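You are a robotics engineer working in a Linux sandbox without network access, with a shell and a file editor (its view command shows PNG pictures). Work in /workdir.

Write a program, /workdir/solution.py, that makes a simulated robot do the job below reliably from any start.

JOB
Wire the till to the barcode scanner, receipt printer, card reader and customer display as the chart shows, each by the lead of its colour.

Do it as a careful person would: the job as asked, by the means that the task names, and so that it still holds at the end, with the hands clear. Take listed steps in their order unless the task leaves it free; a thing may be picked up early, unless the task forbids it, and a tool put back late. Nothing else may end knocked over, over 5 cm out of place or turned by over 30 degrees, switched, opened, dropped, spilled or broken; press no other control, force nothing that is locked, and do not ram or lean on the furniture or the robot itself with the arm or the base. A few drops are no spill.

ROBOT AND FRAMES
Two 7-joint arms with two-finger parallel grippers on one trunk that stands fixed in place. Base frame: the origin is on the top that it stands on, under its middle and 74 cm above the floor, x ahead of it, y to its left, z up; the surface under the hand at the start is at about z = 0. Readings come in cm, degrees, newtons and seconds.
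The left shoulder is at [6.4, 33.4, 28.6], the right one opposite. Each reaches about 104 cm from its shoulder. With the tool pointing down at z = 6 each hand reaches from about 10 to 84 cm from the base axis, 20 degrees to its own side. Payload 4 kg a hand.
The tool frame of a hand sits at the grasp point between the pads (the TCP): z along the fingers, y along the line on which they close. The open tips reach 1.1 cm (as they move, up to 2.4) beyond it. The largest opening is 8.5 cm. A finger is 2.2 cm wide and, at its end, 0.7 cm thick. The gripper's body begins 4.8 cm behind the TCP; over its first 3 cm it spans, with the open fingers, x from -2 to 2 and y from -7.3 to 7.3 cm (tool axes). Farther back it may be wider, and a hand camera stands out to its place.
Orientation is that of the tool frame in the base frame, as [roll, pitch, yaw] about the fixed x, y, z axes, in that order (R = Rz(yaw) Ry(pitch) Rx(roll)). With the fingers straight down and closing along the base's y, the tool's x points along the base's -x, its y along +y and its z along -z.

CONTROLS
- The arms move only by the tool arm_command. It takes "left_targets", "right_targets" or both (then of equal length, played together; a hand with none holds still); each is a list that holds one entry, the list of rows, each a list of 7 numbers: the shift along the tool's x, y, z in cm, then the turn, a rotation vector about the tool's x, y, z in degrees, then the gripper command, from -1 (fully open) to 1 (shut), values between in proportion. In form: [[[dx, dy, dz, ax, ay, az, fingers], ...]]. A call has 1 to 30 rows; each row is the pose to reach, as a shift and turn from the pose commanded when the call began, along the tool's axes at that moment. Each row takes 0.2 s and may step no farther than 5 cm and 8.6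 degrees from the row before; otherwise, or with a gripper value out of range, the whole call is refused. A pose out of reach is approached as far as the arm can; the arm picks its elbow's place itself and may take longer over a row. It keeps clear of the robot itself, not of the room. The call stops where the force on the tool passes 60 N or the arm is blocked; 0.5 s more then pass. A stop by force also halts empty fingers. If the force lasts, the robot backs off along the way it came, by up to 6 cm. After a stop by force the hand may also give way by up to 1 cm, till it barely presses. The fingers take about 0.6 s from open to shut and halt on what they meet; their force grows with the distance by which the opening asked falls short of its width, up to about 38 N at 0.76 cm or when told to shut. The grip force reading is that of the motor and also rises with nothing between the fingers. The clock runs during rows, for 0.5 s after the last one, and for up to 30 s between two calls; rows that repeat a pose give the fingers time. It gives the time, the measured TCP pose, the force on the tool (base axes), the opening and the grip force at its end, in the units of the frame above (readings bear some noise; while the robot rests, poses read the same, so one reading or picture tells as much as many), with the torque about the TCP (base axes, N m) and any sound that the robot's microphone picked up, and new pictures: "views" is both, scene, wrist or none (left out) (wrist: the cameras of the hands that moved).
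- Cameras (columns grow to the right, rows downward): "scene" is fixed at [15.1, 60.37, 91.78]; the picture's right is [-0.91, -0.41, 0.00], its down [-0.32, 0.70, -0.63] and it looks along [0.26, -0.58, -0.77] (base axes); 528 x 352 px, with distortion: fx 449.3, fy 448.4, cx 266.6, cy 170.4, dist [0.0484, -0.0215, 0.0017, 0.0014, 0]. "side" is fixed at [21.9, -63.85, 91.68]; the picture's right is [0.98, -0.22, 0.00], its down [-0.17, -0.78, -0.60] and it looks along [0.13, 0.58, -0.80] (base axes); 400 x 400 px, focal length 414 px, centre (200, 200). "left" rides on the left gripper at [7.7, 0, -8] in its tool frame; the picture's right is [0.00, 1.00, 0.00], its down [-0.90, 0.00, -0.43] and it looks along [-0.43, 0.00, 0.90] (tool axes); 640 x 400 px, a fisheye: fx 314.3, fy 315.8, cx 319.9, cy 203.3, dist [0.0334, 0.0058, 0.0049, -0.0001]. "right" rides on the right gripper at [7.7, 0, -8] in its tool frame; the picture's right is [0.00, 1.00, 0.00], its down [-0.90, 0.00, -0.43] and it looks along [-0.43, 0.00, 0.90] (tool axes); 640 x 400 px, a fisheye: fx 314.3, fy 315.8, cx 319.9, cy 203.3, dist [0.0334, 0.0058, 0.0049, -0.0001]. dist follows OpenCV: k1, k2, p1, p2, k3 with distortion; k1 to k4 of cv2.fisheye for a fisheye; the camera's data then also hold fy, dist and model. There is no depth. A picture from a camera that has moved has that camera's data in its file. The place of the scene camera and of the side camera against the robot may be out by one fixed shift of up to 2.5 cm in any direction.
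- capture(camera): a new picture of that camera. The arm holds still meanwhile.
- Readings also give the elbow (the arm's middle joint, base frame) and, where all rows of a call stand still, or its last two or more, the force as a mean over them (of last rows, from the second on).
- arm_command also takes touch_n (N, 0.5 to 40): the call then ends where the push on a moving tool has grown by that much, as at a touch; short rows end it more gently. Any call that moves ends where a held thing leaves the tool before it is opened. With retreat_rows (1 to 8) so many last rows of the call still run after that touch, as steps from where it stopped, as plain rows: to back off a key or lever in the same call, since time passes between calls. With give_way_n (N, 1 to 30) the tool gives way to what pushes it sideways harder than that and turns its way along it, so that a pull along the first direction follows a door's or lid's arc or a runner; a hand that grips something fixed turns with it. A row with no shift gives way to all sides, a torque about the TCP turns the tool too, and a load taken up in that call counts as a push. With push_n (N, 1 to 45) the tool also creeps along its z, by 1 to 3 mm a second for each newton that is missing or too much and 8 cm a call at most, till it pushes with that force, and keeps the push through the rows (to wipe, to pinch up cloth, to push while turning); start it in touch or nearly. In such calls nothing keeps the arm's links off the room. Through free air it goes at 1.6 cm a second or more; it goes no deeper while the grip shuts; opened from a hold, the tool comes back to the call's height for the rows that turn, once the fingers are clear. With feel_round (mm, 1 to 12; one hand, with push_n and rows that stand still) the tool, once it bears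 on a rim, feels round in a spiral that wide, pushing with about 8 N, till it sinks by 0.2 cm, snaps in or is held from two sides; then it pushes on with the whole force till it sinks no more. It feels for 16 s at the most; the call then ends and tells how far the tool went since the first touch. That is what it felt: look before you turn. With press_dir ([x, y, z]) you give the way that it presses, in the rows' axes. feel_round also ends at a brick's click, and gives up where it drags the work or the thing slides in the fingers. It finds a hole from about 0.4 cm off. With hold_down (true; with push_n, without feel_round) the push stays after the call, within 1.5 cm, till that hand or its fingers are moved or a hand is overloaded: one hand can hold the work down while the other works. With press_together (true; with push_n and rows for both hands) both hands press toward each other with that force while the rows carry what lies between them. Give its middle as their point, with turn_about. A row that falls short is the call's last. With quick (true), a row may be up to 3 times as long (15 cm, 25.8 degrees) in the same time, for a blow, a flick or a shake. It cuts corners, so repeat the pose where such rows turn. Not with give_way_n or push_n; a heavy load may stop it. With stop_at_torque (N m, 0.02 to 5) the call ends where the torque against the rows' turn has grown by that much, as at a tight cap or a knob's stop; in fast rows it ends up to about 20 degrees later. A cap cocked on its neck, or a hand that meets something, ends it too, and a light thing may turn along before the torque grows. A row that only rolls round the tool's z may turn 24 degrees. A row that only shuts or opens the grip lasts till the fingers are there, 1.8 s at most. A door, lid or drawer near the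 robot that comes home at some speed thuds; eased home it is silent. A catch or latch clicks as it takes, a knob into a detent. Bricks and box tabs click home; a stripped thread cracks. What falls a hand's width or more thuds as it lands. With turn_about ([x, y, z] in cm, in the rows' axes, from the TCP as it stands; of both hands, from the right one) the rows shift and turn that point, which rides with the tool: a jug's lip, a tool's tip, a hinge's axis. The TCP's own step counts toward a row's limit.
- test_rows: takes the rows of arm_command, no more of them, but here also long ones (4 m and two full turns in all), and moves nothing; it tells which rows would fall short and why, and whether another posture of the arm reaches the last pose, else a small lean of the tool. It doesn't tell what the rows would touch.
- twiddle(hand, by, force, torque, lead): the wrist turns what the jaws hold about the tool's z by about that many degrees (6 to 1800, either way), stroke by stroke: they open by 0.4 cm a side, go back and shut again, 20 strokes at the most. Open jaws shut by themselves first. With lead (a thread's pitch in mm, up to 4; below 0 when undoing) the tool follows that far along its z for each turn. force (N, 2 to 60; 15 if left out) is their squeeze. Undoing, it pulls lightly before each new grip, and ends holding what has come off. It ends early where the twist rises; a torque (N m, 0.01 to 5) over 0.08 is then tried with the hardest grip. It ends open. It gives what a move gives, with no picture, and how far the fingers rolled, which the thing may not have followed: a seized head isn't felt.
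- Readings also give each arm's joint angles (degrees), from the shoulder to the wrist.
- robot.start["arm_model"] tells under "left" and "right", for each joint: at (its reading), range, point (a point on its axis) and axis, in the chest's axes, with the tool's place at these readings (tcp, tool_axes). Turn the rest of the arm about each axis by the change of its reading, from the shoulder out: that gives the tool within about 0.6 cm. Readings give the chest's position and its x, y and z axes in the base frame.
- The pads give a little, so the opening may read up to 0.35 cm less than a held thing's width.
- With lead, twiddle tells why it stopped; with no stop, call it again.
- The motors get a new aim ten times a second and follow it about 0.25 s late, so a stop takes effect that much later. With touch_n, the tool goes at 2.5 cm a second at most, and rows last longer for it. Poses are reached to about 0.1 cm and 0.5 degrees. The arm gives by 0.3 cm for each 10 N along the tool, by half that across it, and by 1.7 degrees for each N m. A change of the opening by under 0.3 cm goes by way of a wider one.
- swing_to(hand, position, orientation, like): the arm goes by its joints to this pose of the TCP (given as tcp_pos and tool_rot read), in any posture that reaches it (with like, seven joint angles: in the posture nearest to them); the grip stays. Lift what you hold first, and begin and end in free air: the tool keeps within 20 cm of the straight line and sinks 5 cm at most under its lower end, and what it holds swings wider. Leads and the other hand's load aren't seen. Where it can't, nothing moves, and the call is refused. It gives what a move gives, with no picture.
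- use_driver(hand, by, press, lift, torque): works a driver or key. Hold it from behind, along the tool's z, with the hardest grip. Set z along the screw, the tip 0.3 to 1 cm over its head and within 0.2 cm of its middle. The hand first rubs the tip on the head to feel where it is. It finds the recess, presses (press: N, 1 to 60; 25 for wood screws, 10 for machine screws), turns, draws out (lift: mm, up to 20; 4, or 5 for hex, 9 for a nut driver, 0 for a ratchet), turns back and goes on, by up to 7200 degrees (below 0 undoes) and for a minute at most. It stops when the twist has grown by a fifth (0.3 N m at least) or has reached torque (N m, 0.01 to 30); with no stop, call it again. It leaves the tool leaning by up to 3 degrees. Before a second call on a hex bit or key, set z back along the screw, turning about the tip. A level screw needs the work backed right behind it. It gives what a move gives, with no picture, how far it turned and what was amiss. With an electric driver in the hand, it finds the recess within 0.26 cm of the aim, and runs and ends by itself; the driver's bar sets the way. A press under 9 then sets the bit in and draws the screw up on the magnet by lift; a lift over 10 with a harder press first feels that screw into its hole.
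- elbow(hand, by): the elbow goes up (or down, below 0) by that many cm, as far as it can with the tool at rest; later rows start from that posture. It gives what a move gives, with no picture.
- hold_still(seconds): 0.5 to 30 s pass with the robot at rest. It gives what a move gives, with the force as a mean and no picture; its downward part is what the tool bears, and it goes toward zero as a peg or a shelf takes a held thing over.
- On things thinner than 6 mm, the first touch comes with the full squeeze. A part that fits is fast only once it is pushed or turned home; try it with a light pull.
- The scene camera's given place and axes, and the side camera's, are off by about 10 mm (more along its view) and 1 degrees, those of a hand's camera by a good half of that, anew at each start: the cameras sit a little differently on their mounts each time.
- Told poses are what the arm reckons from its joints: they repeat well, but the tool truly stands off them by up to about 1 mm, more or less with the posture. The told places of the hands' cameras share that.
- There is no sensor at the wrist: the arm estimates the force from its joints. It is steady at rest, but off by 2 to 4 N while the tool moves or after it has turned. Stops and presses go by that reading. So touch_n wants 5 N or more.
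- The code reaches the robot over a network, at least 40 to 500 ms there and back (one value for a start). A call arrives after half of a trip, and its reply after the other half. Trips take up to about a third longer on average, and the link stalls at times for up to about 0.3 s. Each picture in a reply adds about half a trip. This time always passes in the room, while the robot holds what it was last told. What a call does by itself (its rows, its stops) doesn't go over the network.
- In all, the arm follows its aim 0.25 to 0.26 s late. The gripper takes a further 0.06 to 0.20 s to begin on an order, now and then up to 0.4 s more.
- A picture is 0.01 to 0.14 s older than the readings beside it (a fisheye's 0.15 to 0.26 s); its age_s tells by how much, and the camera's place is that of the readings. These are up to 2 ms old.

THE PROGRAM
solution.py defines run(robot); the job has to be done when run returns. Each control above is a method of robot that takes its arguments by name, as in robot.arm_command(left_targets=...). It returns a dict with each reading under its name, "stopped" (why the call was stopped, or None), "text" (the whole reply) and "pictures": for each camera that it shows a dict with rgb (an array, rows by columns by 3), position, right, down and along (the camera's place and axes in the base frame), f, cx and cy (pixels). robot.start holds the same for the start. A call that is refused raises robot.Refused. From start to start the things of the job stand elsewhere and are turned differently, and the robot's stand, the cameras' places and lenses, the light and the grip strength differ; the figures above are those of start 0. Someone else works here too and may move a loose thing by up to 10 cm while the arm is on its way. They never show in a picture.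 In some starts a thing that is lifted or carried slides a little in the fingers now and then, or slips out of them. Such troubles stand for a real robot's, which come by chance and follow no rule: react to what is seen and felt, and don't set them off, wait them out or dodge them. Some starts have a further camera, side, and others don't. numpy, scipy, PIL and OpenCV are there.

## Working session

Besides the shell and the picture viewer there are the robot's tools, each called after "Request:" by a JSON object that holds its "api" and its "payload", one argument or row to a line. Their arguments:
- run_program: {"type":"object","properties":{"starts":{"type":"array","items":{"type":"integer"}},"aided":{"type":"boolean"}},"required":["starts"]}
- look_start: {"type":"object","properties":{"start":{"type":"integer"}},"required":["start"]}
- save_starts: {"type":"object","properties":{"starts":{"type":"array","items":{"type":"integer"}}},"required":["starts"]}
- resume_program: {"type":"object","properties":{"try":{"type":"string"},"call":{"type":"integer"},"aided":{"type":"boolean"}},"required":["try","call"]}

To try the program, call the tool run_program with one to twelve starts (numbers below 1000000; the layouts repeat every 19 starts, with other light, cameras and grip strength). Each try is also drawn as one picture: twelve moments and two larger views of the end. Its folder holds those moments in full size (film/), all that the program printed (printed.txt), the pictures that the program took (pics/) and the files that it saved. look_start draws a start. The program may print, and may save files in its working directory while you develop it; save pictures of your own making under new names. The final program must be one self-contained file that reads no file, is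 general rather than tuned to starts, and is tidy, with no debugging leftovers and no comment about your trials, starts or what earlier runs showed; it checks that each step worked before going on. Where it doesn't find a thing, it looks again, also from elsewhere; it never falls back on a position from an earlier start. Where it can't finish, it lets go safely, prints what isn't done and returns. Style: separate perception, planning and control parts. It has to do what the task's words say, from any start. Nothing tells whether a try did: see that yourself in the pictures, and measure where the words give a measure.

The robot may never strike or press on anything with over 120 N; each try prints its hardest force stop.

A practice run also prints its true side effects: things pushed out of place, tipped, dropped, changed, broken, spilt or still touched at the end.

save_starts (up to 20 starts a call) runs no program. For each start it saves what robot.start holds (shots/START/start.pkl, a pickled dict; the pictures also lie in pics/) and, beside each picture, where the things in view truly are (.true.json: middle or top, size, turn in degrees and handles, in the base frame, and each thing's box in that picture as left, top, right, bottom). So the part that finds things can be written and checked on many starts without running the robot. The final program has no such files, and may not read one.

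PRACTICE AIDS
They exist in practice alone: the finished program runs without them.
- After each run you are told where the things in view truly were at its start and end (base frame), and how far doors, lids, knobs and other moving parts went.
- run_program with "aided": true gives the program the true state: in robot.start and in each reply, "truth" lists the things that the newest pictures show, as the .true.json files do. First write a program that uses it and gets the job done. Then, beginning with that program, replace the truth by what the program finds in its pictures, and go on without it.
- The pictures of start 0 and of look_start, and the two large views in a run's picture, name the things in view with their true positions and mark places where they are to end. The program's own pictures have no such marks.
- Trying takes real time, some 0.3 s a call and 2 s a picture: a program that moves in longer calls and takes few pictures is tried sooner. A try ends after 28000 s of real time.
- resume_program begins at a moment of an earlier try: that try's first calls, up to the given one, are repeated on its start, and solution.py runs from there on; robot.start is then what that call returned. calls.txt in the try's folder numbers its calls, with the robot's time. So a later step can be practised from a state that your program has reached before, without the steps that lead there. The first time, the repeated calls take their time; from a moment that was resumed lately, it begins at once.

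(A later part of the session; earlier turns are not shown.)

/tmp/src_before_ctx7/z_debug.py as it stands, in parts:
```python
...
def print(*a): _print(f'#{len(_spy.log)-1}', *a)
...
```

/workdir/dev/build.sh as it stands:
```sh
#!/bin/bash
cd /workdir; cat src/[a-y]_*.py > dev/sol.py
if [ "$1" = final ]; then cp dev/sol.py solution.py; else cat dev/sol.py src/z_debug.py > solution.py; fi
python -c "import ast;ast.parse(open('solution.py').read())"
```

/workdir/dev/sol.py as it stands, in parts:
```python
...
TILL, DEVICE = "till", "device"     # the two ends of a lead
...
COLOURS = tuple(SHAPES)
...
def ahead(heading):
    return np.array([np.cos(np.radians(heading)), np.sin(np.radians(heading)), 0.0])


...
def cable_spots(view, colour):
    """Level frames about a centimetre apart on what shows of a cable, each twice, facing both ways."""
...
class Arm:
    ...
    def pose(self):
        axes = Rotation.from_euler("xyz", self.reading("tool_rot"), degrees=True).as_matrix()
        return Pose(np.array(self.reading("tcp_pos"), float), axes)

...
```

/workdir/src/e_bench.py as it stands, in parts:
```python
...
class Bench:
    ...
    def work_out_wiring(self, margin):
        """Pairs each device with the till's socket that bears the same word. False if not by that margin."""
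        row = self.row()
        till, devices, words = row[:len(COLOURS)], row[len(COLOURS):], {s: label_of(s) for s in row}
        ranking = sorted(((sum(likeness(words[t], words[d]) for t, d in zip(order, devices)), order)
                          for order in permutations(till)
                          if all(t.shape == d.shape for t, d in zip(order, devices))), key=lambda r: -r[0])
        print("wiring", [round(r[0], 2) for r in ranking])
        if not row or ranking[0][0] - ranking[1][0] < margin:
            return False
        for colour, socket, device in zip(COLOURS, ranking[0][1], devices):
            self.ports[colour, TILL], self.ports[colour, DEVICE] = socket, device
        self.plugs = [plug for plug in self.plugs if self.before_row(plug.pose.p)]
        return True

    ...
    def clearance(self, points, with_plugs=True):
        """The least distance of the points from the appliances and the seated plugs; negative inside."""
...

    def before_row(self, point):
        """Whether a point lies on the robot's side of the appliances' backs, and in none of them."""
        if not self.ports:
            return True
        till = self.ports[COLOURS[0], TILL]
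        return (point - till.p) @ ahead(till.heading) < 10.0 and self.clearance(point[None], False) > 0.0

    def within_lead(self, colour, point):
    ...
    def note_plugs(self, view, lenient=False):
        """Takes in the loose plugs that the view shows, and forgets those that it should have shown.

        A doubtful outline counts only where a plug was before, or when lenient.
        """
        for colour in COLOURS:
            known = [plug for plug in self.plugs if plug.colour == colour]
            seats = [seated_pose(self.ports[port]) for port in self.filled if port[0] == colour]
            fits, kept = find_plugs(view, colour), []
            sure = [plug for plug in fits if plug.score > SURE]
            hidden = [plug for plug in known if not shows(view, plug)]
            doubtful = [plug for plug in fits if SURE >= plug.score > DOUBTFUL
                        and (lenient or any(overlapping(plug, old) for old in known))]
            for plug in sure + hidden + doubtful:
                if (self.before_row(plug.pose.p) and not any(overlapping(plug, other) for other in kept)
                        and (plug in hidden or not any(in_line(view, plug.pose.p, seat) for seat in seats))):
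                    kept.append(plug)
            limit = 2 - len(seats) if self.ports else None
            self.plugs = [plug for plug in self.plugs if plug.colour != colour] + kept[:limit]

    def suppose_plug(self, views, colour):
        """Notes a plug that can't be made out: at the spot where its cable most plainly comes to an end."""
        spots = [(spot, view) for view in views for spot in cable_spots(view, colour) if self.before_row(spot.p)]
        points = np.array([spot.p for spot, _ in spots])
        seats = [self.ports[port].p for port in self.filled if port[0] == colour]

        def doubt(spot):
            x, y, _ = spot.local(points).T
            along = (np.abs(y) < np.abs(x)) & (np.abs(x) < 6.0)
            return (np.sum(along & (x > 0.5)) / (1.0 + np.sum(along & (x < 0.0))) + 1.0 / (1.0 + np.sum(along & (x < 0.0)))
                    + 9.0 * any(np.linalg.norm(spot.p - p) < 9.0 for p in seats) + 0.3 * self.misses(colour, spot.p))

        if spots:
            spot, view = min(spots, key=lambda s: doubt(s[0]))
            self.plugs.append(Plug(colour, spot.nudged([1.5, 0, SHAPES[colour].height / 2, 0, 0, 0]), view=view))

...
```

View /tmp/a.png

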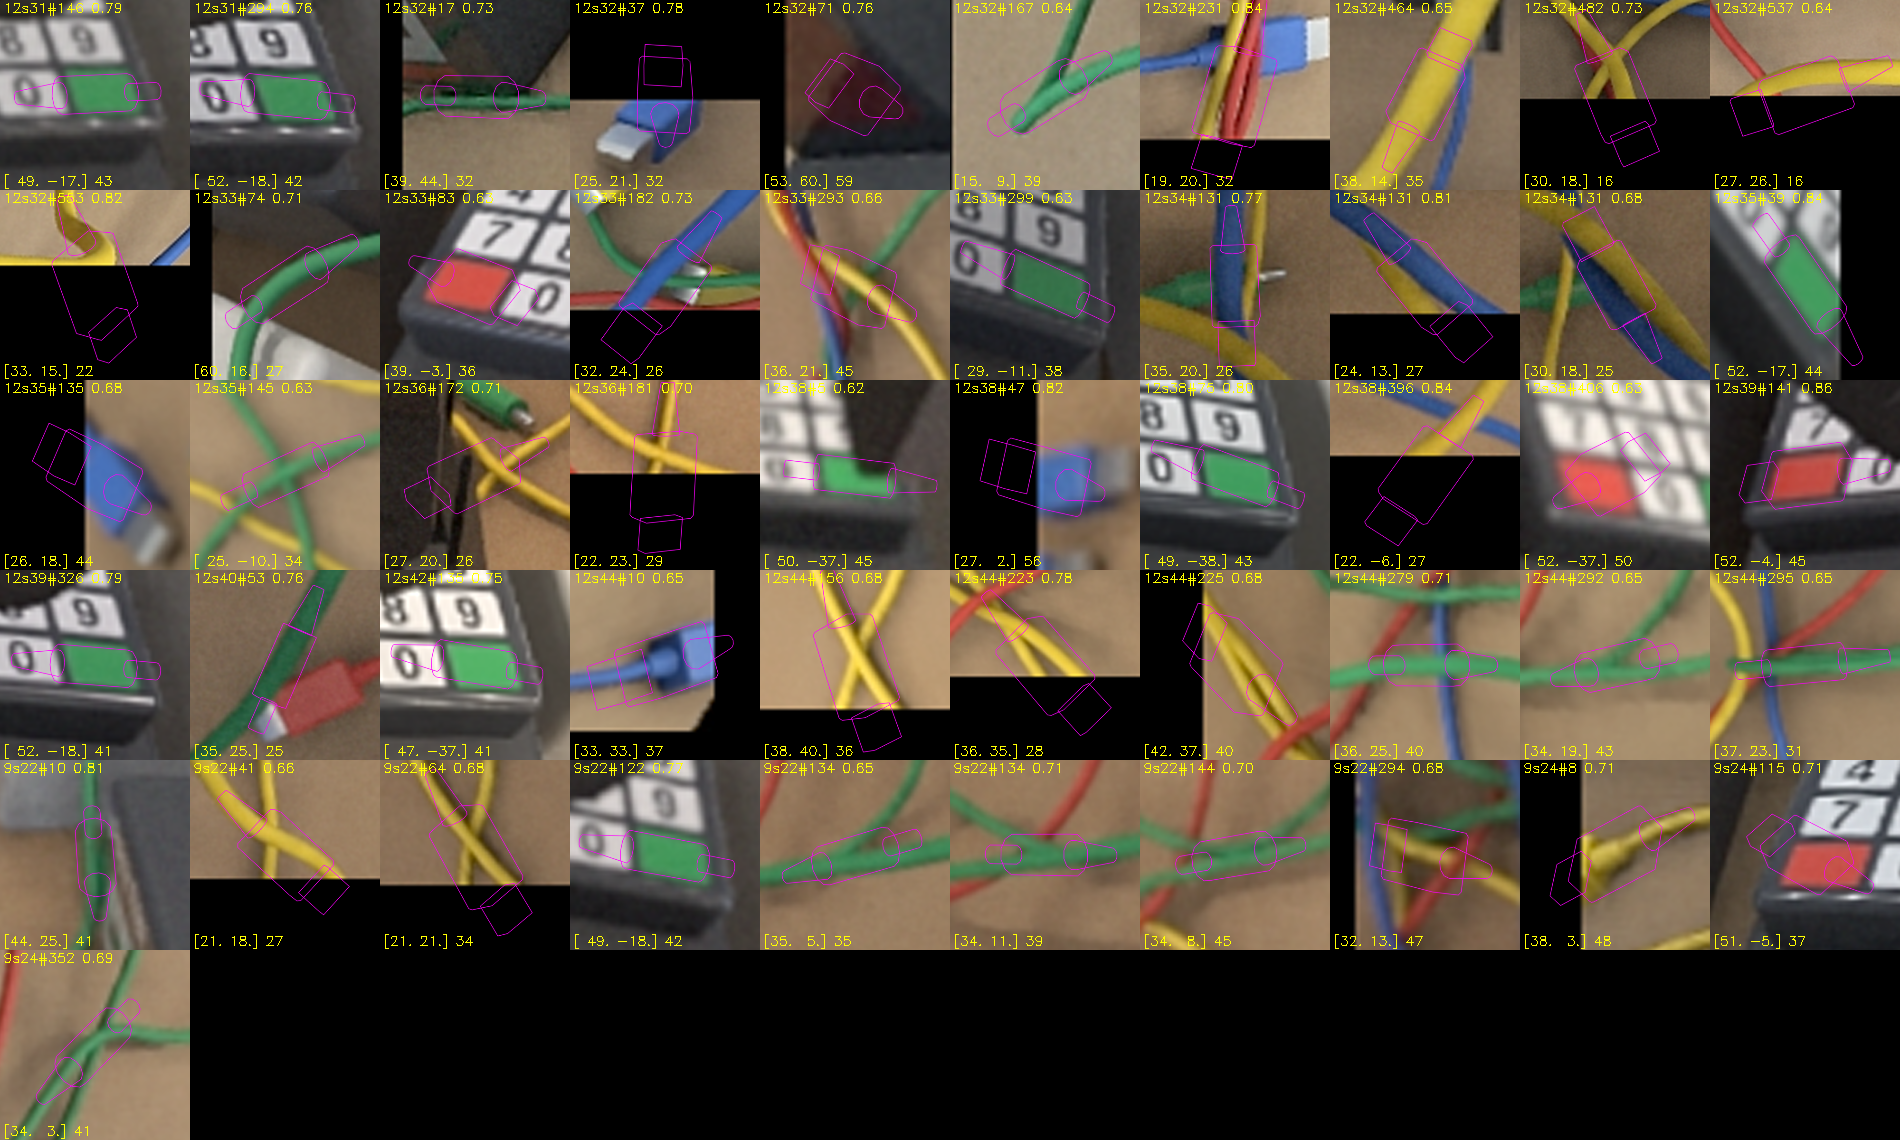

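```bash
cd /workdir; python - <<'EOF'
def sub(path, old, new):
    s = open(path).read(); assert s.count(old) == 1, (path, old, s.count(old)); open(path, 'w').write(s.replace(old, new))
e='src/e_bench.py'
sub(e,'''    def before_row(self, point):
        """Whether a point lies on the robot's side of the appliances' backs, and in none of them."""
        if not self.ports:
            return True
        till = self.ports[COLOURS[0], TILL]
        return (point - till.p) @ ahead(till.heading) < 10.0 and self.clearance(point[None], False) > 0.0
''','''    def before_row(self, point, view=None):
        """Whether a point lies on the robot's side of the appliances' backs, in none and seen through none of them."""
        if not self.ports:
            return True
        till = self.ports[COLOURS[0], TILL]
        return ((point - till.p) @ ahead(till.heading) < 10.0 and self.clearance(point[None], False) > 0.0
                and (view is None or self.clearance(np.linspace(point, view.pose.p, 30), False) > -1.0))
''')
sub(e,'if self.before_row(plug.pose.p)]','if self.before_row(plug.pose.p, plug.view)]')
sub(e,'if (self.before_row(plug.pose.p) and not any','if (self.before_row(plug.pose.p, plug.view) and not any')
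sub(e,'''        spots = [(spot, view) for view in views for spot in cable_spots(view, colour) if self.before_row(spot.p)]''',
'''        spots = [(spot, view) for view in views for spot in cable_spots(view, colour) if self.before_row(spot.p, view)]''')
EOF
dev/build.sh; grep -n "before_row" src/*; python - <<'EOF'
import re
for s in (13,18,3,7,8,2,6,14): print(s,[s+19*k for k in range(2,6)])
EOF
```

```text
src/e_bench.py:84:        self.plugs = [plug for plug in self.plugs if self.before_row(plug.pose.p, plug.view)]
src/e_bench.py:127:    def before_row(self, point, view=None):
src/e_bench.py:153:                if (self.before_row(plug.pose.p, plug.view) and not any(overlapping(plug, other) for other in kept)
src/e_bench.py:161:        spots = [(spot, view) for view in views for spot in cable_spots(view, colour) if self.before_row(spot.p, view)]
src/g_grasps.py:277:        if (bench.before_row(there.pose.p) and bench.within_lead(plug.colour, frame.p)
13 [51, 70, 89, 108]
18 [56, 75, 94, 113]
3 [41, 60, 79, 98]
7 [45, 64, 83, 102]
8 [46, 65, 84, 103]
2 [40, 59, 78, 97]
6 [44, 63, 82, 101]
14 [52, 71, 90, 109]
```

Request:
{"api": "run_program", "payload": {
  "starts": [51,56,70,75,41,45,46,52,43,47,48,49],
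  "aided": true
}}

```text
start 51: the program ran to its end; ended at 950 s after 402 calls; force stops 0; side effects: none; picture: runs/015_start51/film.png
truly, at the start (base frame, cm): red lead middle [28.2, -11.0, 0.3]; red plug middle [24.1, 5.3, 0.6], turned 22.0 degrees; red plug middle [19.7, 3.5, 0.6], turned 22.0 degrees; yellow lead middle [42.3, -8.7, 4.0]; yellow plug middle [37.7, 5.3, 0.6], turned 32.0 degrees; yellow plug middle [33.7, 2.8, 0.6], turned 32.0 degrees; blue lead middle [23.3, 36.0, 0.3]; blue plug middle [25.7, 19.2, 0.7], turned -180.0 degrees; blue plug middle [20.9, 19.2, 0.7], turned -180.0 degrees; green lead middle [37.3, 35.1, 0.3]; green plug middle [37.5, 17.9, 0.6], turned 152.0 degrees; green plug middle [33.2, 20.2, 0.6], turned 152.0 degrees; card reader middle [49.5, -11.0, 4.0], turned -90.0 degrees; customer display middle [46.2, -23.8, 7.3], turned -84.0 degrees; till middle [49.5, 10.0, 9.7], turned -90.0 degrees; barcode scanner middle [46.4, 46.7, 6.6], turned -89.0 degrees
truly, at the end (base frame, cm): red lead middle [30.8, 26.4, 1.1]; red plug middle [40.0, 46.7, 2.8], turned -88.0 degrees; red plug middle [41.6, 7.1, 2.8], turned -90.0 degrees; yellow lead middle [27.0, 21.9, 0.9]; yellow plug middle [41.6, 18.7, 2.8], turned 90.0 degrees; yellow plug middle [41.6, 32.5, 2.8], turned -90.0 degrees; blue lead middle [26.1, 2.0, 0.9]; blue plug middle [41.8, 12.9, 2.8], turned -90.0 degrees; blue plug middle [41.8, -11.0, 2.8], turned -90.0 degrees; green lead middle [28.1, -10.5, 0.9]; green plug middle [41.2, -24.2, 2.8], turned -85.0 degrees; green plug middle [41.6, 1.2, 2.8], turned -89.0 degrees; receipt printer middle [49.5, 32.5, 4.7], turned -90.0 degrees; barcode scanner middle [48.0,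 46.8, 6.6], turned -89.0 degrees; till middle [49.5, 10.0, 9.7], turned -90.0 degrees; wiring chart middle [69.7, 42.6, 13.3], turned -93.0 degrees
grip [-0.3  0.  -0. ] 3.3 0.0 width 1.73
#272   sight True [39.68 46.6   2.77] 1.1 [39.68 46.59  2.78] 1.1
#275   slip [0.14 1.17] 1.73
#275   line up [ 0.07  0.   -0.    0.    0.   -0.  ]
      #278 arm_command snap None
#278   push {'push_n': 20.0} [ 1.67  0.04 -0.03  0.2   0.3   0.11] [-6.1, 1.5, 2.1] snap
#282   check ('red', 'device') 0.17
#282 ('blue', 'till') [25.6 19.5  0.7] -88 0.95 ('right', 4.4)
#294   grip [-0.4  0.  -0. ] 3.2 0.0 width 1.61
#298   sight True [42.76 12.93  2.79] 0.0 [42.79 12.9   2.8 ] 0.0
#301   slip [-0.01 -1.33] 1.61
#301   line up [ 0.13 -0.05 -0.    0.    0.    0.  ]
      #304 arm_command snap None
#304   push {'push_n': 20.0} [-0.23  0.03 -0.01 -0.2   1.    0.19] [-20.2, -4.7, 4.2] snap
#308   check ('blue', 'till') -0.16
#308 ('blue', 'device') [17.2 20.4  0.7] -113 0.94 ('right', 5.4)
#310   stale [(array([15.8, 19.4,  0.7]), -87, 0.96)]
#310 ('blue', 'device') [15.8 19.4  0.7] -87 0.96 ('right', 2.9)
#317   grip [-0.1  0.  -0. ] 3.2 0.91 width 1.61
#321   sight True [ 42.81 -10.93   2.77] 0.2 [ 42.83 -10.97   2.79] 0.0
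#324   slip [ 0.04 -2.41] 1.61
#324   line up [ 0.06 -0.05 -0.    0.    0.    0.  ]
      #327 arm_command snap None
#327   push {'push_n': 20.0} [-0.15 -0.01  0.06 -0.1   1.3   0.29] [-19.4, 0.2, 5.9] snap
#331   check ('blue', 'device') -0.28
#331 ('yellow', 'till') [39.6  9.2  0.6] -36 0.86 ('right', 2.1)
#333   shift 0.08 [37.4 10.5  2.4] [30.1  7.3  2.4] right 0.7
#337   grip [-2.9 -0.   3. ] 1.6 0.0 width 0.65
#343 ('yellow', 'till') [32.3  5.5  0.6] -40 0.72 ('right', 1.8)
#351   grip [-0.3 -0.  -0. ] 3.3 0.0 width 1.13
#351   handover ('right', array([38., -1., 16.]), 6.1, 5.5)
#359   grip [1.2 0.  0. ] 2.5 0.0 width 1.13
#369   taken 1.73 1.13 [0.6, 1.5, 1.0] [0.1, 0.1, 0.3] [ 0.01  0.04 -0.01 -0.1   0.14 -0.14]
#377   sight True [42.76 18.76  2.8 ] 0.0 [42.76 18.74  2.8 ] 0.0
#380   slip [0.09 1.94] 1.73
#380   line up [ 0.01 -0.08 -0.    0.    0.    0.  ]
      #383 arm_command snap None
#383   push {'push_n': 20.0} [ 0.14  0.01  0.03  0.3   0.9  -0.02] [-20.1, 0.4, 9.1] snap
#387   check ('yellow', 'till') 0.06
#391   check ('blue', 'device') -0.24
#391   check ('green', 'device') -0.1
#397   check ('green', 'till') 0.01
#397   check ('yellow', 'till') 0.12
#397   check ('blue', 'till') 0.04
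#399   check ('red', 'till') 0.02
#402   check ('yellow', 'device') 0.2
#402   check ('red', 'device') 0.27
#402 All four leads are plugged in at both ends.
wall 1107 cpu 102 sim 949.8 calls 403 pics 76

start 56: the program ran to its end; ended at 785 s after 349 calls; force stops 0; side effects: none; picture: runs/015_start56/film.png
truly, at the start (base frame, cm): red lead middle [28.9, -8.1, 0.3]; red plug middle [28.1, 8.7, 0.6], turned 11.0 degrees; red plug middle [23.4, 7.8, 0.6], turned 11.0 degrees; yellow lead middle [39.5, -8.7, 3.1]; yellow plug middle [37.1, 6.6, 0.6], turned 14.0 degrees; yellow plug middle [32.5, 5.5, 0.6], turned 14.0 degrees; blue lead middle [22.7, 34.2, 0.3]; blue plug middle [24.5, 17.3, 0.7], turned 178.0 degrees; blue plug middle [19.7, 17.5, 0.7], turned 178.0 degrees; green lead middle [36.1, 33.8, 0.3]; green plug middle [35.2, 16.7, 0.6], turned 153.0 degrees; green plug middle [30.9, 18.8, 0.6], turned 153.0 degrees; card reader middle [45.9, -10.9, 4.0], turned -84.0 degrees; customer display middle [47.3, -25.2, 7.3], turned -88.0 degrees; till middle [49.5, 10.0, 9.7], turned -90.0 degrees; receipt printer middle [49.5, 32.5, 4.7], turned -90.0 degrees
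truly, at the end (base frame, cm): red lead middle [31.9, 24.2, 1.3]; red plug middle [41.7, 46.0, 2.8], turned -89.0 degrees; red plug middle [41.6, 7.1, 2.8], turned -90.0 degrees; yellow lead middle [29.1, 18.6, 1.2]; yellow plug middle [41.6, 18.7, 2.8], turned -90.0 degrees; yellow plug middle [41.6, 32.5, 2.8], turned -90.0 degrees; blue lead middle [26.6, 0.1, 1.1]; blue plug middle [41.7, 13.0, 2.9], turned -92.0 degrees; blue plug middle [41.5, -11.2, 2.8], turned -85.0 degrees; green lead middle [33.7, -3.5, 2.2]; green plug middle [41.5, -25.3, 2.8], turned -89.0 degrees; green plug middle [41.6, 1.3, 2.8], turned -90.0 degrees; receipt printer middle [49.5, 32.5, 4.7], turned -90.0 degrees; barcode scanner middle [49.6, 46.0, 6.6], turned -90.0 degrees; till middle [49.6, 10.0, 9.7], turned -90.0 degrees; wiring chart middle [69.8, 45.9, 13.3], turned -86.0 degrees
 ('red', 'till') -0.09
#228 ('red', 'device') [28.   9.   0.6] 114 0.92 ('left', 9.5)
#230   shift 0.08 [29.3  6.5  2.4] [26.   1.5  2.4] left 0.94
#234   grip [-2.9 -0.   3. ] 2.4 0.0 width 0.73
#240 ('red', 'device') [24.8  4.1  0.6] 114 0.72 ('left', 8.8)
#243   stale [(array([24.4,  5. ,  0.6]), 147, 0.93)]
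#243 ('red', 'device') [24.4  5.   0.6] 147 0.93 ('left', 8.4)
#250   grip [-0.4  0.   0. ] 3.3 0.0 width 1.67
#256   sight True [42.8  45.86  2.78] -0.4 [42.84 45.88  2.79] -0.3
#259   slip [0.08 0.87] 1.72
#259   line up [ 0.14  0.12 -0.    0.    0.    0.  ]
      #262 arm_command snap None
#262   push {'push_n': 20.0} [ 0.07  0.01 -0.01  0.3   1.3  -0.01] [-19.7, -2.2, 6.6] snap
#266   check ('red', 'device') 0.12
#266 ('green', 'till') [30.8 18.8  0.6] -116 0.92 ('right', 5.6)
#278   grip [-1.3  0.  -0. ] 1.95 1.06 width 1.17
#282   sight True [42.8   1.26  2.79] 0.0 [42.79  1.27  2.79] 0.0
#285   slip [0.05 0.2 ] 1.21
#285   line up [ 0.    0.01 -0.    0.    0.   -0.  ]
      #288 arm_command snap None
#288   push {'push_n': 20.0} [-0.02  0.01  0.01 -0.31  1.    0.58] [-19.8, -2.3, 4.4] snap
#292   check ('green', 'till') 0.04
#292 ('green', 'device') [35.4 10.1  0.6] -150 0.94 ('right', 6.0)
#299   grip [-0.7 -0.  -0. ] 2.3 0.17 width 1.17
#304   sight True [ 40.47 -25.43   2.8 ] 1.2 [ 40.51 -25.41   2.79] 1.6
#307   slip [-0.26  4.47] 1.17
#307   line up None
#307   SETBACK the green plug's socket isn't where it was
#309   put away [ 33.2 -23.5   0.6]
      #312 arm_command None stopped in row 6 (right hand): the force on the tool changed by as much as was asked; the commanded pose now lies on the row's line, as far along as the tool got
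#315 ('green', 'device') [ 33.2 -23.5   0.6] 2 0.72 ('right', 3.1)
#322   grip [-0.3  0.   0. ] 2.8 0.0 width 1.17
#326   sight True [ 40.51 -25.41   2.79] 1.6 [ 40.53 -25.41   2.79] 1.8
#329   slip [ 0.11 -0.39] 1.17
#329   line up [ 0.05 -0.   -0.    0.    0.    0.  ]
      #332 arm_command snap None
#332   push {'push_n': 20.0} [ 2.14  0.02 -0.05 -0.1   0.7   0.01] [-10.5, 1.1, -0.8] snap
#336   check ('green', 'device') 0.05
#338   check ('blue', 'device') -0.1
#338   check ('green', 'device') 0.02
#341   check ('blue', 'till') 0.07
#341   check ('green', 'till') -0.01
#341   check ('yellow', 'till') 0.06
#343   check ('red', 'till') 0.02
#349   check ('yellow', 'device') 0.11
#349   check ('red', 'device') 0.12
#349 All four leads are plugged in at both ends.
wall 997 cpu 106 sim 785.2 calls 350 pics 71

start 70: the program ran to its end; ended at 931 s after 387 calls; force stops 0; side effects: none; picture: runs/015_start70/film.png
truly, at the start (base frame, cm): red lead middle [28.2, -11.0, 0.3]; red plug middle [24.1, 5.3, 0.6], turned 22.0 degrees; red plug middle [19.7, 3.5, 0.6], turned 22.0 degrees; yellow lead middle [42.3, -8.7, 4.0]; yellow plug middle [37.7, 5.3, 0.6], turned 32.0 degrees; yellow plug middle [33.7, 2.8, 0.6], turned 32.0 degrees; blue lead middle [23.3, 36.0, 0.3]; blue plug middle [25.7, 19.2, 0.7], turned -180.0 degrees; blue plug middle [20.9, 19.2, 0.7], turned -180.0 degrees; green lead middle [37.3, 35.1, 0.3]; green plug middle [37.5, 17.9, 0.6], turned 152.0 degrees; green plug middle [33.2, 20.2, 0.6], turned 152.0 degrees; receipt printer middle [49.5, 32.5, 4.7], turned -90.0 degrees; wiring chart middle [69.7, 42.6, 13.3], turned -93.0 degrees; barcode scanner middle [46.4, 46.7, 6.6], turned -89.0 degrees; card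 reader middle [49.5, -11.0, 4.0], turned -90.0 degrees
truly, at the end (base frame, cm): red lead middle [29.9, 24.0, 1.2]; red plug middle [41.6, 7.0, 2.8], turned -89.0 degrees; red plug middle [41.6, 46.7, 2.8], turned -90.0 degrees; yellow lead middle [27.6, 20.5, 1.0]; yellow plug middle [41.6, 18.7, 2.7], turned -90.0 degrees; yellow plug middle [41.6, 32.5, 2.8], turned -90.0 degrees; blue lead middle [26.1, 1.7, 0.9]; blue plug middle [41.8, 12.9, 2.8], turned -90.0 degrees; blue plug middle [41.8, -11.0, 2.8], turned -90.0 degrees; green lead middle [29.6, -7.6, 1.2]; green plug middle [41.2, -24.3, 2.8], turned -85.0 degrees; green plug middle [41.7, 1.3, 2.8], turned -91.0 degrees; receipt printer middle [49.5, 32.5, 4.7], turned -90.0 degrees; barcode scanner middle [49.6, 46.8, 6.6], turned -90.0 degrees; till middle [49.6, 10.0, 9.7], turned -90.0 degrees; wiring chart middle [69.7, 42.6, 13.3], turned -93.0 degrees
 39.56 -24.52   2.8 ] 5.7 [ 39.58 -24.51   2.79] 6.0
#268   slip [0.07 1.17] 1.21
#268   line up [ 0.04  0.01 -0.    0.    0.   -0.  ]
#271   push {'push_n': 20.0} [ 2.12 -0.   -0.04  0.1   0.3  -0.35] [-4.0, -0.7, -0.5] 
      #272 arm_command snap None
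#272   push {'push_n': 20.0} [ 2.88  0.   -0.01  0.    1.5  -0.05] [-20.5, 0.7, 7.0] snap
#276   check ('green', 'device') 0.03
#276 ('red', 'till') [23.9  5.1  0.5] 109 0.92 ('left', 7.3)
#286   grip [-0.7 -0.  -0. ] 3.3 0.12 width 1.72
#290   sight True [42.92  7.04  2.8 ] 0.1 [43.05  7.01  2.81] 0.1
#293   slip [-0.04 -0.33] 1.68
#293   line up [ 0.08 -0.02 -0.    0.    0.   -0.  ]
      #296 arm_command snap None
#296   push {'push_n': 20.0} [-0.21 -0.02  0.07  0.1   1.   -0.22] [-20.1, 1.8, 7.9] snap
#300   check ('red', 'till') -0.1
#300 ('red', 'device') [19.7  3.4  0.6] 112 0.93 ('left', 11.6)
#307   grip [-0.4  0.   0. ] 3.3 0.0 width 1.72
      #310 swing_to None stopped (left hand): the held thing left the tool; the commanded pose is now the measured one
#310   SETBACK the left arm was stopped: stopped (left hand): the held thing left the tool; the commanded pose is now the measured one
#320 search {'red'} [33. 10. 24.]
#320 ('red', 'device') [18.3  4.7  0.5] 119 0.94 ('left', 12.0)
#333   grip [-1.  0.  0.] 3.3 0.02 width 1.68
#339   sight True [39.77 46.6   2.79] 1.1 [39.82 46.6   2.79] 1.0
#342   slip [-0.64  7.43] 1.68
#342   SETBACK the red plug has slipped in the fingers
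#344   put away [32.6 48.3  0.6]
#350 ('red', 'device') [32.6 48.3  0.6] 1 0.72 ('left', 6.0)
#352   stale [(array([32.5, 48.9,  0.6]), 51, 0.94)]
#352 ('red', 'device') [32.5 48.9  0.6] 51 0.94 ('left', 6.0)
#359   grip [-0.3  0.  -0. ] 3.3 0.0 width 1.72
#363   sight True [39.82 46.6   2.79] 1.0 [39.85 46.6   2.8 ] 0.9
#366   slip [ 0.   -0.22] 1.68
#366   line up [-0.02 -0.   -0.    0.    0.    0.  ]
#369   push {'push_n': 20.0} [ 1.43  0.04  0.03 -0.    0.5   0.2 ] [-6.9, -0.7, 1.7] 
      #370 arm_command snap None
#370   push {'push_n': 20.0} [3.07 0.07 0.04 0.2  1.2  0.1 ] [-21.2, -0.8, 7.9] snap
#374   check ('red', 'device') -0.23
#377   check ('blue', 'device') -0.1
#377   check ('green', 'device') -0.01
#380   check ('yellow', 'till') 0.13
#380   check ('green', 'till') -0.04
#380   check ('blue', 'till') 0.03
#382   check ('red', 'till') 0.19
#387   check ('red', 'device') -0.11
#387   check ('yellow', 'device') -0.11
#387 All four leads are plugged in at both ends.
wall 1114 cpu 93 sim 931.0 calls 388 pics 73

start 75: the program ran to its end; ended at 902 s after 391 calls; force stops 0; side effects: none; picture: runs/015_start75/film.png
truly, at the start (base frame, cm): red lead middle [28.9, -8.1, 0.3]; red plug middle [28.1, 8.7, 0.6], turned 11.0 degrees; red plug middle [23.4, 7.8, 0.6], turned 11.0 degrees; yellow lead middle [39.5, -8.7, 3.1]; yellow plug middle [37.1, 6.6, 0.6], turned 14.0 degrees; yellow plug middle [32.5, 5.5, 0.6], turned 14.0 degrees; blue lead middle [22.7, 34.2, 0.3]; blue plug middle [24.5, 17.3, 0.7], turned 178.0 degrees; blue plug middle [19.7, 17.5, 0.7], turned 178.0 degrees; green lead middle [36.1, 33.8, 0.3]; green plug middle [35.2, 16.7, 0.6], turned 153.0 degrees; green plug middle [30.9, 18.8, 0.6],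 turned 153.0 degrees; barcode scanner middle [49.5, 46.0, 6.6], turned -90.0 degrees; receipt printer middle [49.5, 32.5, 4.7], turned -90.0 degrees; wiring chart middle [69.8, 45.9, 13.3], turned -86.0 degrees; card reader middle [45.9, -10.9, 4.0], turned -84.0 degrees
truly, at the end (base frame, cm): red lead middle [29.4, 24.4, 1.1]; red plug middle [41.6, 7.0, 2.8], turned -89.0 degrees; red plug middle [41.7, 46.0, 2.8], turned -89.0 degrees; yellow lead middle [28.7, 18.6, 1.3]; yellow plug middle [41.6, 18.6, 2.8], turned -89.0 degrees; yellow plug middle [41.6, 32.5, 2.8], turned -90.0 degrees; blue lead middle [25.9, 0.6, 0.8]; blue plug middle [41.8, 12.9, 2.8], turned -90.0 degrees; blue plug middle [41.5, -11.2, 2.8], turned -85.0 degrees; green lead middle [33.1, -3.8, 2.0]; green plug middle [41.5, -25.1, 2.8], turned -90.0 degrees; green plug middle [41.7, 1.2, 2.8], turned -90.0 degrees; receipt printer middle [49.5, 32.5, 4.7], turned -90.0 degrees; barcode scanner middle [49.6, 46.0, 6.6], turned -90.0 degrees; till middle [49.6, 10.0, 9.7], turned -90.0 degrees; wiring chart middle [69.8, 45.9, 13.3], turned -86.0 degrees
    #265 arm_command snap None
#265   push {'push_n': 20.0} [ 3.18  0.11 -0.   -0.21  1.    0.67] [-18.7, -1.8, 0.9] snap
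#269   check ('blue', 'device') -0.15
#269 ('red', 'till') [27.8  8.8  0.6] 101 0.93 ('left', 5.8)
#276   shift 0.08 [28.6  5.7  2.4] [32.4  4.6  2.4] left 0.95
#280   grip [-2.9 -0.   3. ] 2.4 0.0 width 0.64
#286 ('red', 'till') [33.6  7.3  0.6] 66 0.72 ('left', 2.6)
#294   grip [-0.4 -0.   0. ] 3.3 0.0 width 1.73
#298   sight True [42.83  7.12  2.79] 0.3 [42.86  7.11  2.79] 0.3
#301   slip [-0.06 -0.51] 1.66
#301   line up [ 0.06 -0.04 -0.    0.    0.    0.  ]
      #304 arm_command snap None
#304   push {'push_n': 20.0} [-0.19  0.02  0.07  0.31  1.2  -0.64] [-21.1, 2.9, 9.4] snap
#308   check ('red', 'till') -0.04
#308 ('red', 'device') [19.1  6.3  0.6] 117 0.93 ('left', 12.1)
#315   grip [-0.3  0.   0. ] 3.3 0.0 width 1.73
#321   sight True [42.75 45.87  2.78] 0.1 [42.81 45.91  2.79] 0.0
#324   slip [-0.09 -1.6 ] 1.73
#324   line up [ 0.15  0.09 -0.    0.    0.    0.  ]
      #327 arm_command snap None
#327   push {'push_n': 20.0} [-0.16  0.02  0.09 -0.4   1.5  -0.1 ] [-20.5, -1.5, 6.1] snap
#331   check ('red', 'device') -0.2
#331 ('green', 'till') [30.9 18.8  0.6] -116 0.93 ('right', 5.5)
#343   grip [-0.4  0.  -0. ] 2.8 0.0 width 1.22
#347   sight True [42.88  1.27  2.79] 0.3 [42.85  1.27  2.79] 0.3
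#350   slip [ 0.04 -0.21] 1.22
#350   line up [ 0.    0.02 -0.    0.    0.    0.  ]
      #353 arm_command snap None
#353   push {'push_n': 20.0} [ 0.06 -0.05 -0.02 -0.3   1.2   0.07] [-19.8, -1.8, 3.8] snap
#357   check ('green', 'till') -0.01
#357 ('green', 'device') [35.5 14.5  0.6] -154 0.93 ('right', 6.7)
#364   grip [-0.4 -0.   0. ] 1.95 0.91 width 1.15
#369   sight True [ 40.49 -25.38   2.8 ] 2.3 [ 40.57 -25.4    2.8 ] 2.2
#372   slip [0.16 0.72] 1.15
#372   line up [ 0.04  0.01 -0.    0.    0.   -0.  ]
#375   push {'push_n': 20.0} [ 1.8   0.05  0.01 -0.1   0.6   0.14] [-12.5, 0.5, 1.2] 
      #376 arm_command snap None
#376   push {'push_n': 20.0} [ 2.24  0.11  0.02 -0.    1.1   0.24] [-19.8, 4.0, 2.4] snap
#380   check ('green', 'device') 0.1
#382   check ('blue', 'device') -0.1
#382   check ('green', 'device') 0.08
#385   check ('red', 'till') 0.11
#385   check ('yellow', 'till') 0.17
#385   check ('blue', 'till') 0.03
#385   check ('green', 'till') -0.02
#391   check ('red', 'device') -0.18
#391   check ('yellow', 'device') -0.15
#391 All four leads are plugged in at both ends.
wall 1082 cpu 107 sim 901.8 calls 392 pics 71

start 41: the program ran to its end; ended at 761 s after 300 calls; force stops 0; side effects: none; picture: runs/015_start41/film.png
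truly, at the start (base frame, cm): red lead middle [27.3, -10.0, 0.3]; red plug middle [29.4, 6.7, 0.6], turned 1.0 degrees; red plug middle [24.6, 6.6, 0.6], turned 1.0 degrees; yellow lead middle [37.4, -18.4, 0.3]; yellow plug middle [40.5, -1.9, 0.6], turned -2.0 degrees; yellow plug middle [35.7, -1.7, 0.6], turned -2.0 degrees; blue lead middle [30.6, 48.5, 0.3]; blue plug middle [35.5, 32.3, 0.7], turned -171.0 degrees; blue plug middle [30.7, 31.5, 0.7], turned -171.0 degrees; green lead middle [39.0, 29.7, 2.9]; green plug middle [35.6, 15.3, 0.6], turned 157.0 degrees; green plug middle [31.1, 17.2, 0.6], turned 157.0 degrees; card reader middle [47.3, -12.0, 4.0], turned -97.0 degrees; till middle [49.5, 10.0, 9.7], turned -90.0 degrees; customer display middle [47.5, -25.4, 7.3], turned -94.0 degrees; receipt printer middle [46.9, 33.2, 4.7], turned -87.0 degrees
truly, at the end (base frame, cm): red lead middle [28.4, 25.7, 1.0]; red plug middle [41.6, 7.1, 2.8], turned -90.0 degrees; red plug middle [41.7, 46.0, 2.8], turned -90.0 degrees; yellow lead middle [29.3, 16.7, 3.1]; yellow plug middle [41.5, 18.5, 2.9], turned -86.0 degrees; yellow plug middle [38.3, 27.1, 2.8], turned -63.0 degrees; blue lead middle [26.0, 1.7, 0.8]; blue plug middle [41.8, 12.9, 2.8], turned -89.0 degrees; blue plug middle [41.4, -11.5, 2.8], turned -96.0 degrees; green lead middle [33.3, -2.3, 1.9]; green plug middle [41.7, 1.3, 2.8], turned -91.0 degrees; green plug middle [41.2, -25.1, 2.8], turned -94.0 degrees; barcode scanner middle [49.6, 46.0, 6.6], turned -90.0 degrees; receipt printer middle [45.5, 30.5, 4.7], turned -65.0 degrees; wiring chart middle [69.0, 50.0, 13.3], turned -89.0 degrees; till middle [49.6, 10.0, 9.7], turned -90.0 degrees
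width 1.68
#171   sight True [42.81 18.61  2.79] -0.1 [42.85 18.58  2.8 ] -0.1
#174   slip [-0.03  0.17] 1.68
#174   line up [ 0.12 -0.01 -0.    0.    0.    0.  ]
      #177 arm_command snap None
#177   push {'push_n': 20.0} [-0.08  0.09  0.02 -0.6   1.3   0.3 ] [-19.6, -3.6, 4.8] snap
#181   check ('yellow', 'till') -0.07
#181 ('red', 'till') [29.2  6.6  0.6] 78 0.94 ('left', 4.7)
#195   grip [-0.3 -0.   0. ] 3.3 0.0 width 1.68
#199   sight True [42.75  6.99  2.8 ] -0.1 [42.76  7.03  2.8 ] -0.1
#202   slip [0.02 0.99] 1.68
#202   line up [ 0.1   0.07 -0.    0.    0.   -0.  ]
      #205 arm_command snap None
#205   push {'push_n': 20.0} [-0.02  0.    0.01  0.2   0.9  -0.41] [-20.8, 0.6, 8.0] snap
#209   check ('red', 'till') -0.02
#209 ('red', 'device') [24.3  6.8  0.6] 81 0.93 ('left', 8.9)
#216   grip [-1.3  0.  -0. ] 3.3 0.05 width 1.72
#223   sight True [42.88 45.84  2.77] 0.0 [42.88 45.89  2.78] 0.2
#226   slip [0.04 0.83] 1.68
#226   line up [ 0.06  0.05 -0.    0.    0.    0.  ]
      #229 arm_command snap None
#229   push {'push_n': 20.0} [ 0.11  0.03 -0.05  0.1   1.5  -0.19] [-19.7, 1.9, 6.8] snap
#233   check ('red', 'device') 0.11
#233 ('green', 'till') [35.5 15.4  0.6] -112 0.93 ('right', 4.6)
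#244   grip [-0.3  0.  -0. ] 2.8 0.0 width 1.21
#248   sight True [42.78  1.22  2.78] -0.1 [42.81  1.19  2.79] -0.1
#251   slip [0.12 2.03] 1.21
#251   line up [ 0.15 -0.03 -0.    0.    0.    0.  ]
      #254 arm_command snap None
#254   push {'push_n': 20.0} [ 0.12  0.02 -0.06 -0.6   1.7   0.3 ] [-19.7, -1.4, 7.3] snap
#258   check ('green', 'till') -0.15
#258 ('green', 'device') [30.  26.6  0.6] -124 0.93 ('right', 6.9)
#265   grip [-0.3  0.   0. ] 2.8 0.0 width 1.17
#271   sight True [ 40.76 -25.13   2.79] -3.0 [ 40.81 -25.14   2.79] -3.6
#274   slip [0.17 1.05] 1.17
#274   line up [ 0.05  0.04 -0.    0.    0.    0.  ]
      #277 arm_command snap None
#277   push {'push_n': 20.0} [ 1.69 -0.05 -0.05 -0.    0.4   0.  ] [-4.2, 0.5, -1.2] snap
#281   check ('green', 'device') 0.13
#283   check ('blue', 'device') -0.02
#283   check ('green', 'device') 0.14
#285   check ('blue', 'till') -0.21
#285   check ('yellow', 'till') 0.02
#285   check ('green', 'till') -0.14
#287   check ('red', 'till') -0.13
#294   check ('yellow', 'device') None
#296   check ('yellow', 'device') None
#300   check ('yellow', 'device') None
#300   check ('red', 'device') 0.09
#300 Not done: the yellow lead isn't seen to be home in the device
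wall 853 cpu 76 sim 760.2 calls 301 pics 62

start 45: the program ran to its end; ended at 813 s after 366 calls; force stops 0; side effects: none; picture: runs/015_start45/film.png
truly, at the start (base frame, cm): red lead middle [28.4, -7.4, 0.3]; red plug middle [22.2, 8.2, 0.6], turned 30.0 degrees; red plug middle [18.0, 5.8, 0.6], turned 30.0 degrees; yellow lead middle [33.8, -13.2, 0.4]; yellow plug middle [32.8, 3.5, 0.6], turned 12.0 degrees; yellow plug middle [28.5, 2.5, 0.6], turned 23.0 degrees; blue lead middle [22.2, 35.2, 0.5]; blue plug middle [24.6, 18.3, 0.7], turned -180.0 degrees; blue plug middle [19.8, 18.4, 0.7], turned -180.0 degrees; green lead middle [24.7, 27.0, 0.3]; green plug middle [34.4, 13.4, 0.6], turned -160.0 degrees; green plug middle [30.2, 10.9, 0.6], turned -152.0 degrees; barcode scanner middle [49.5, 46.0, 6.6], turned -90.0 degrees; card reader middle [46.7, -10.1, 4.0], turned -89.0 degrees; wiring chart middle [70.5, 43.0, 13.3], turned -87.0 degrees; receipt printer middle [47.6, 31.4, 4.7], turned -88.0 degrees
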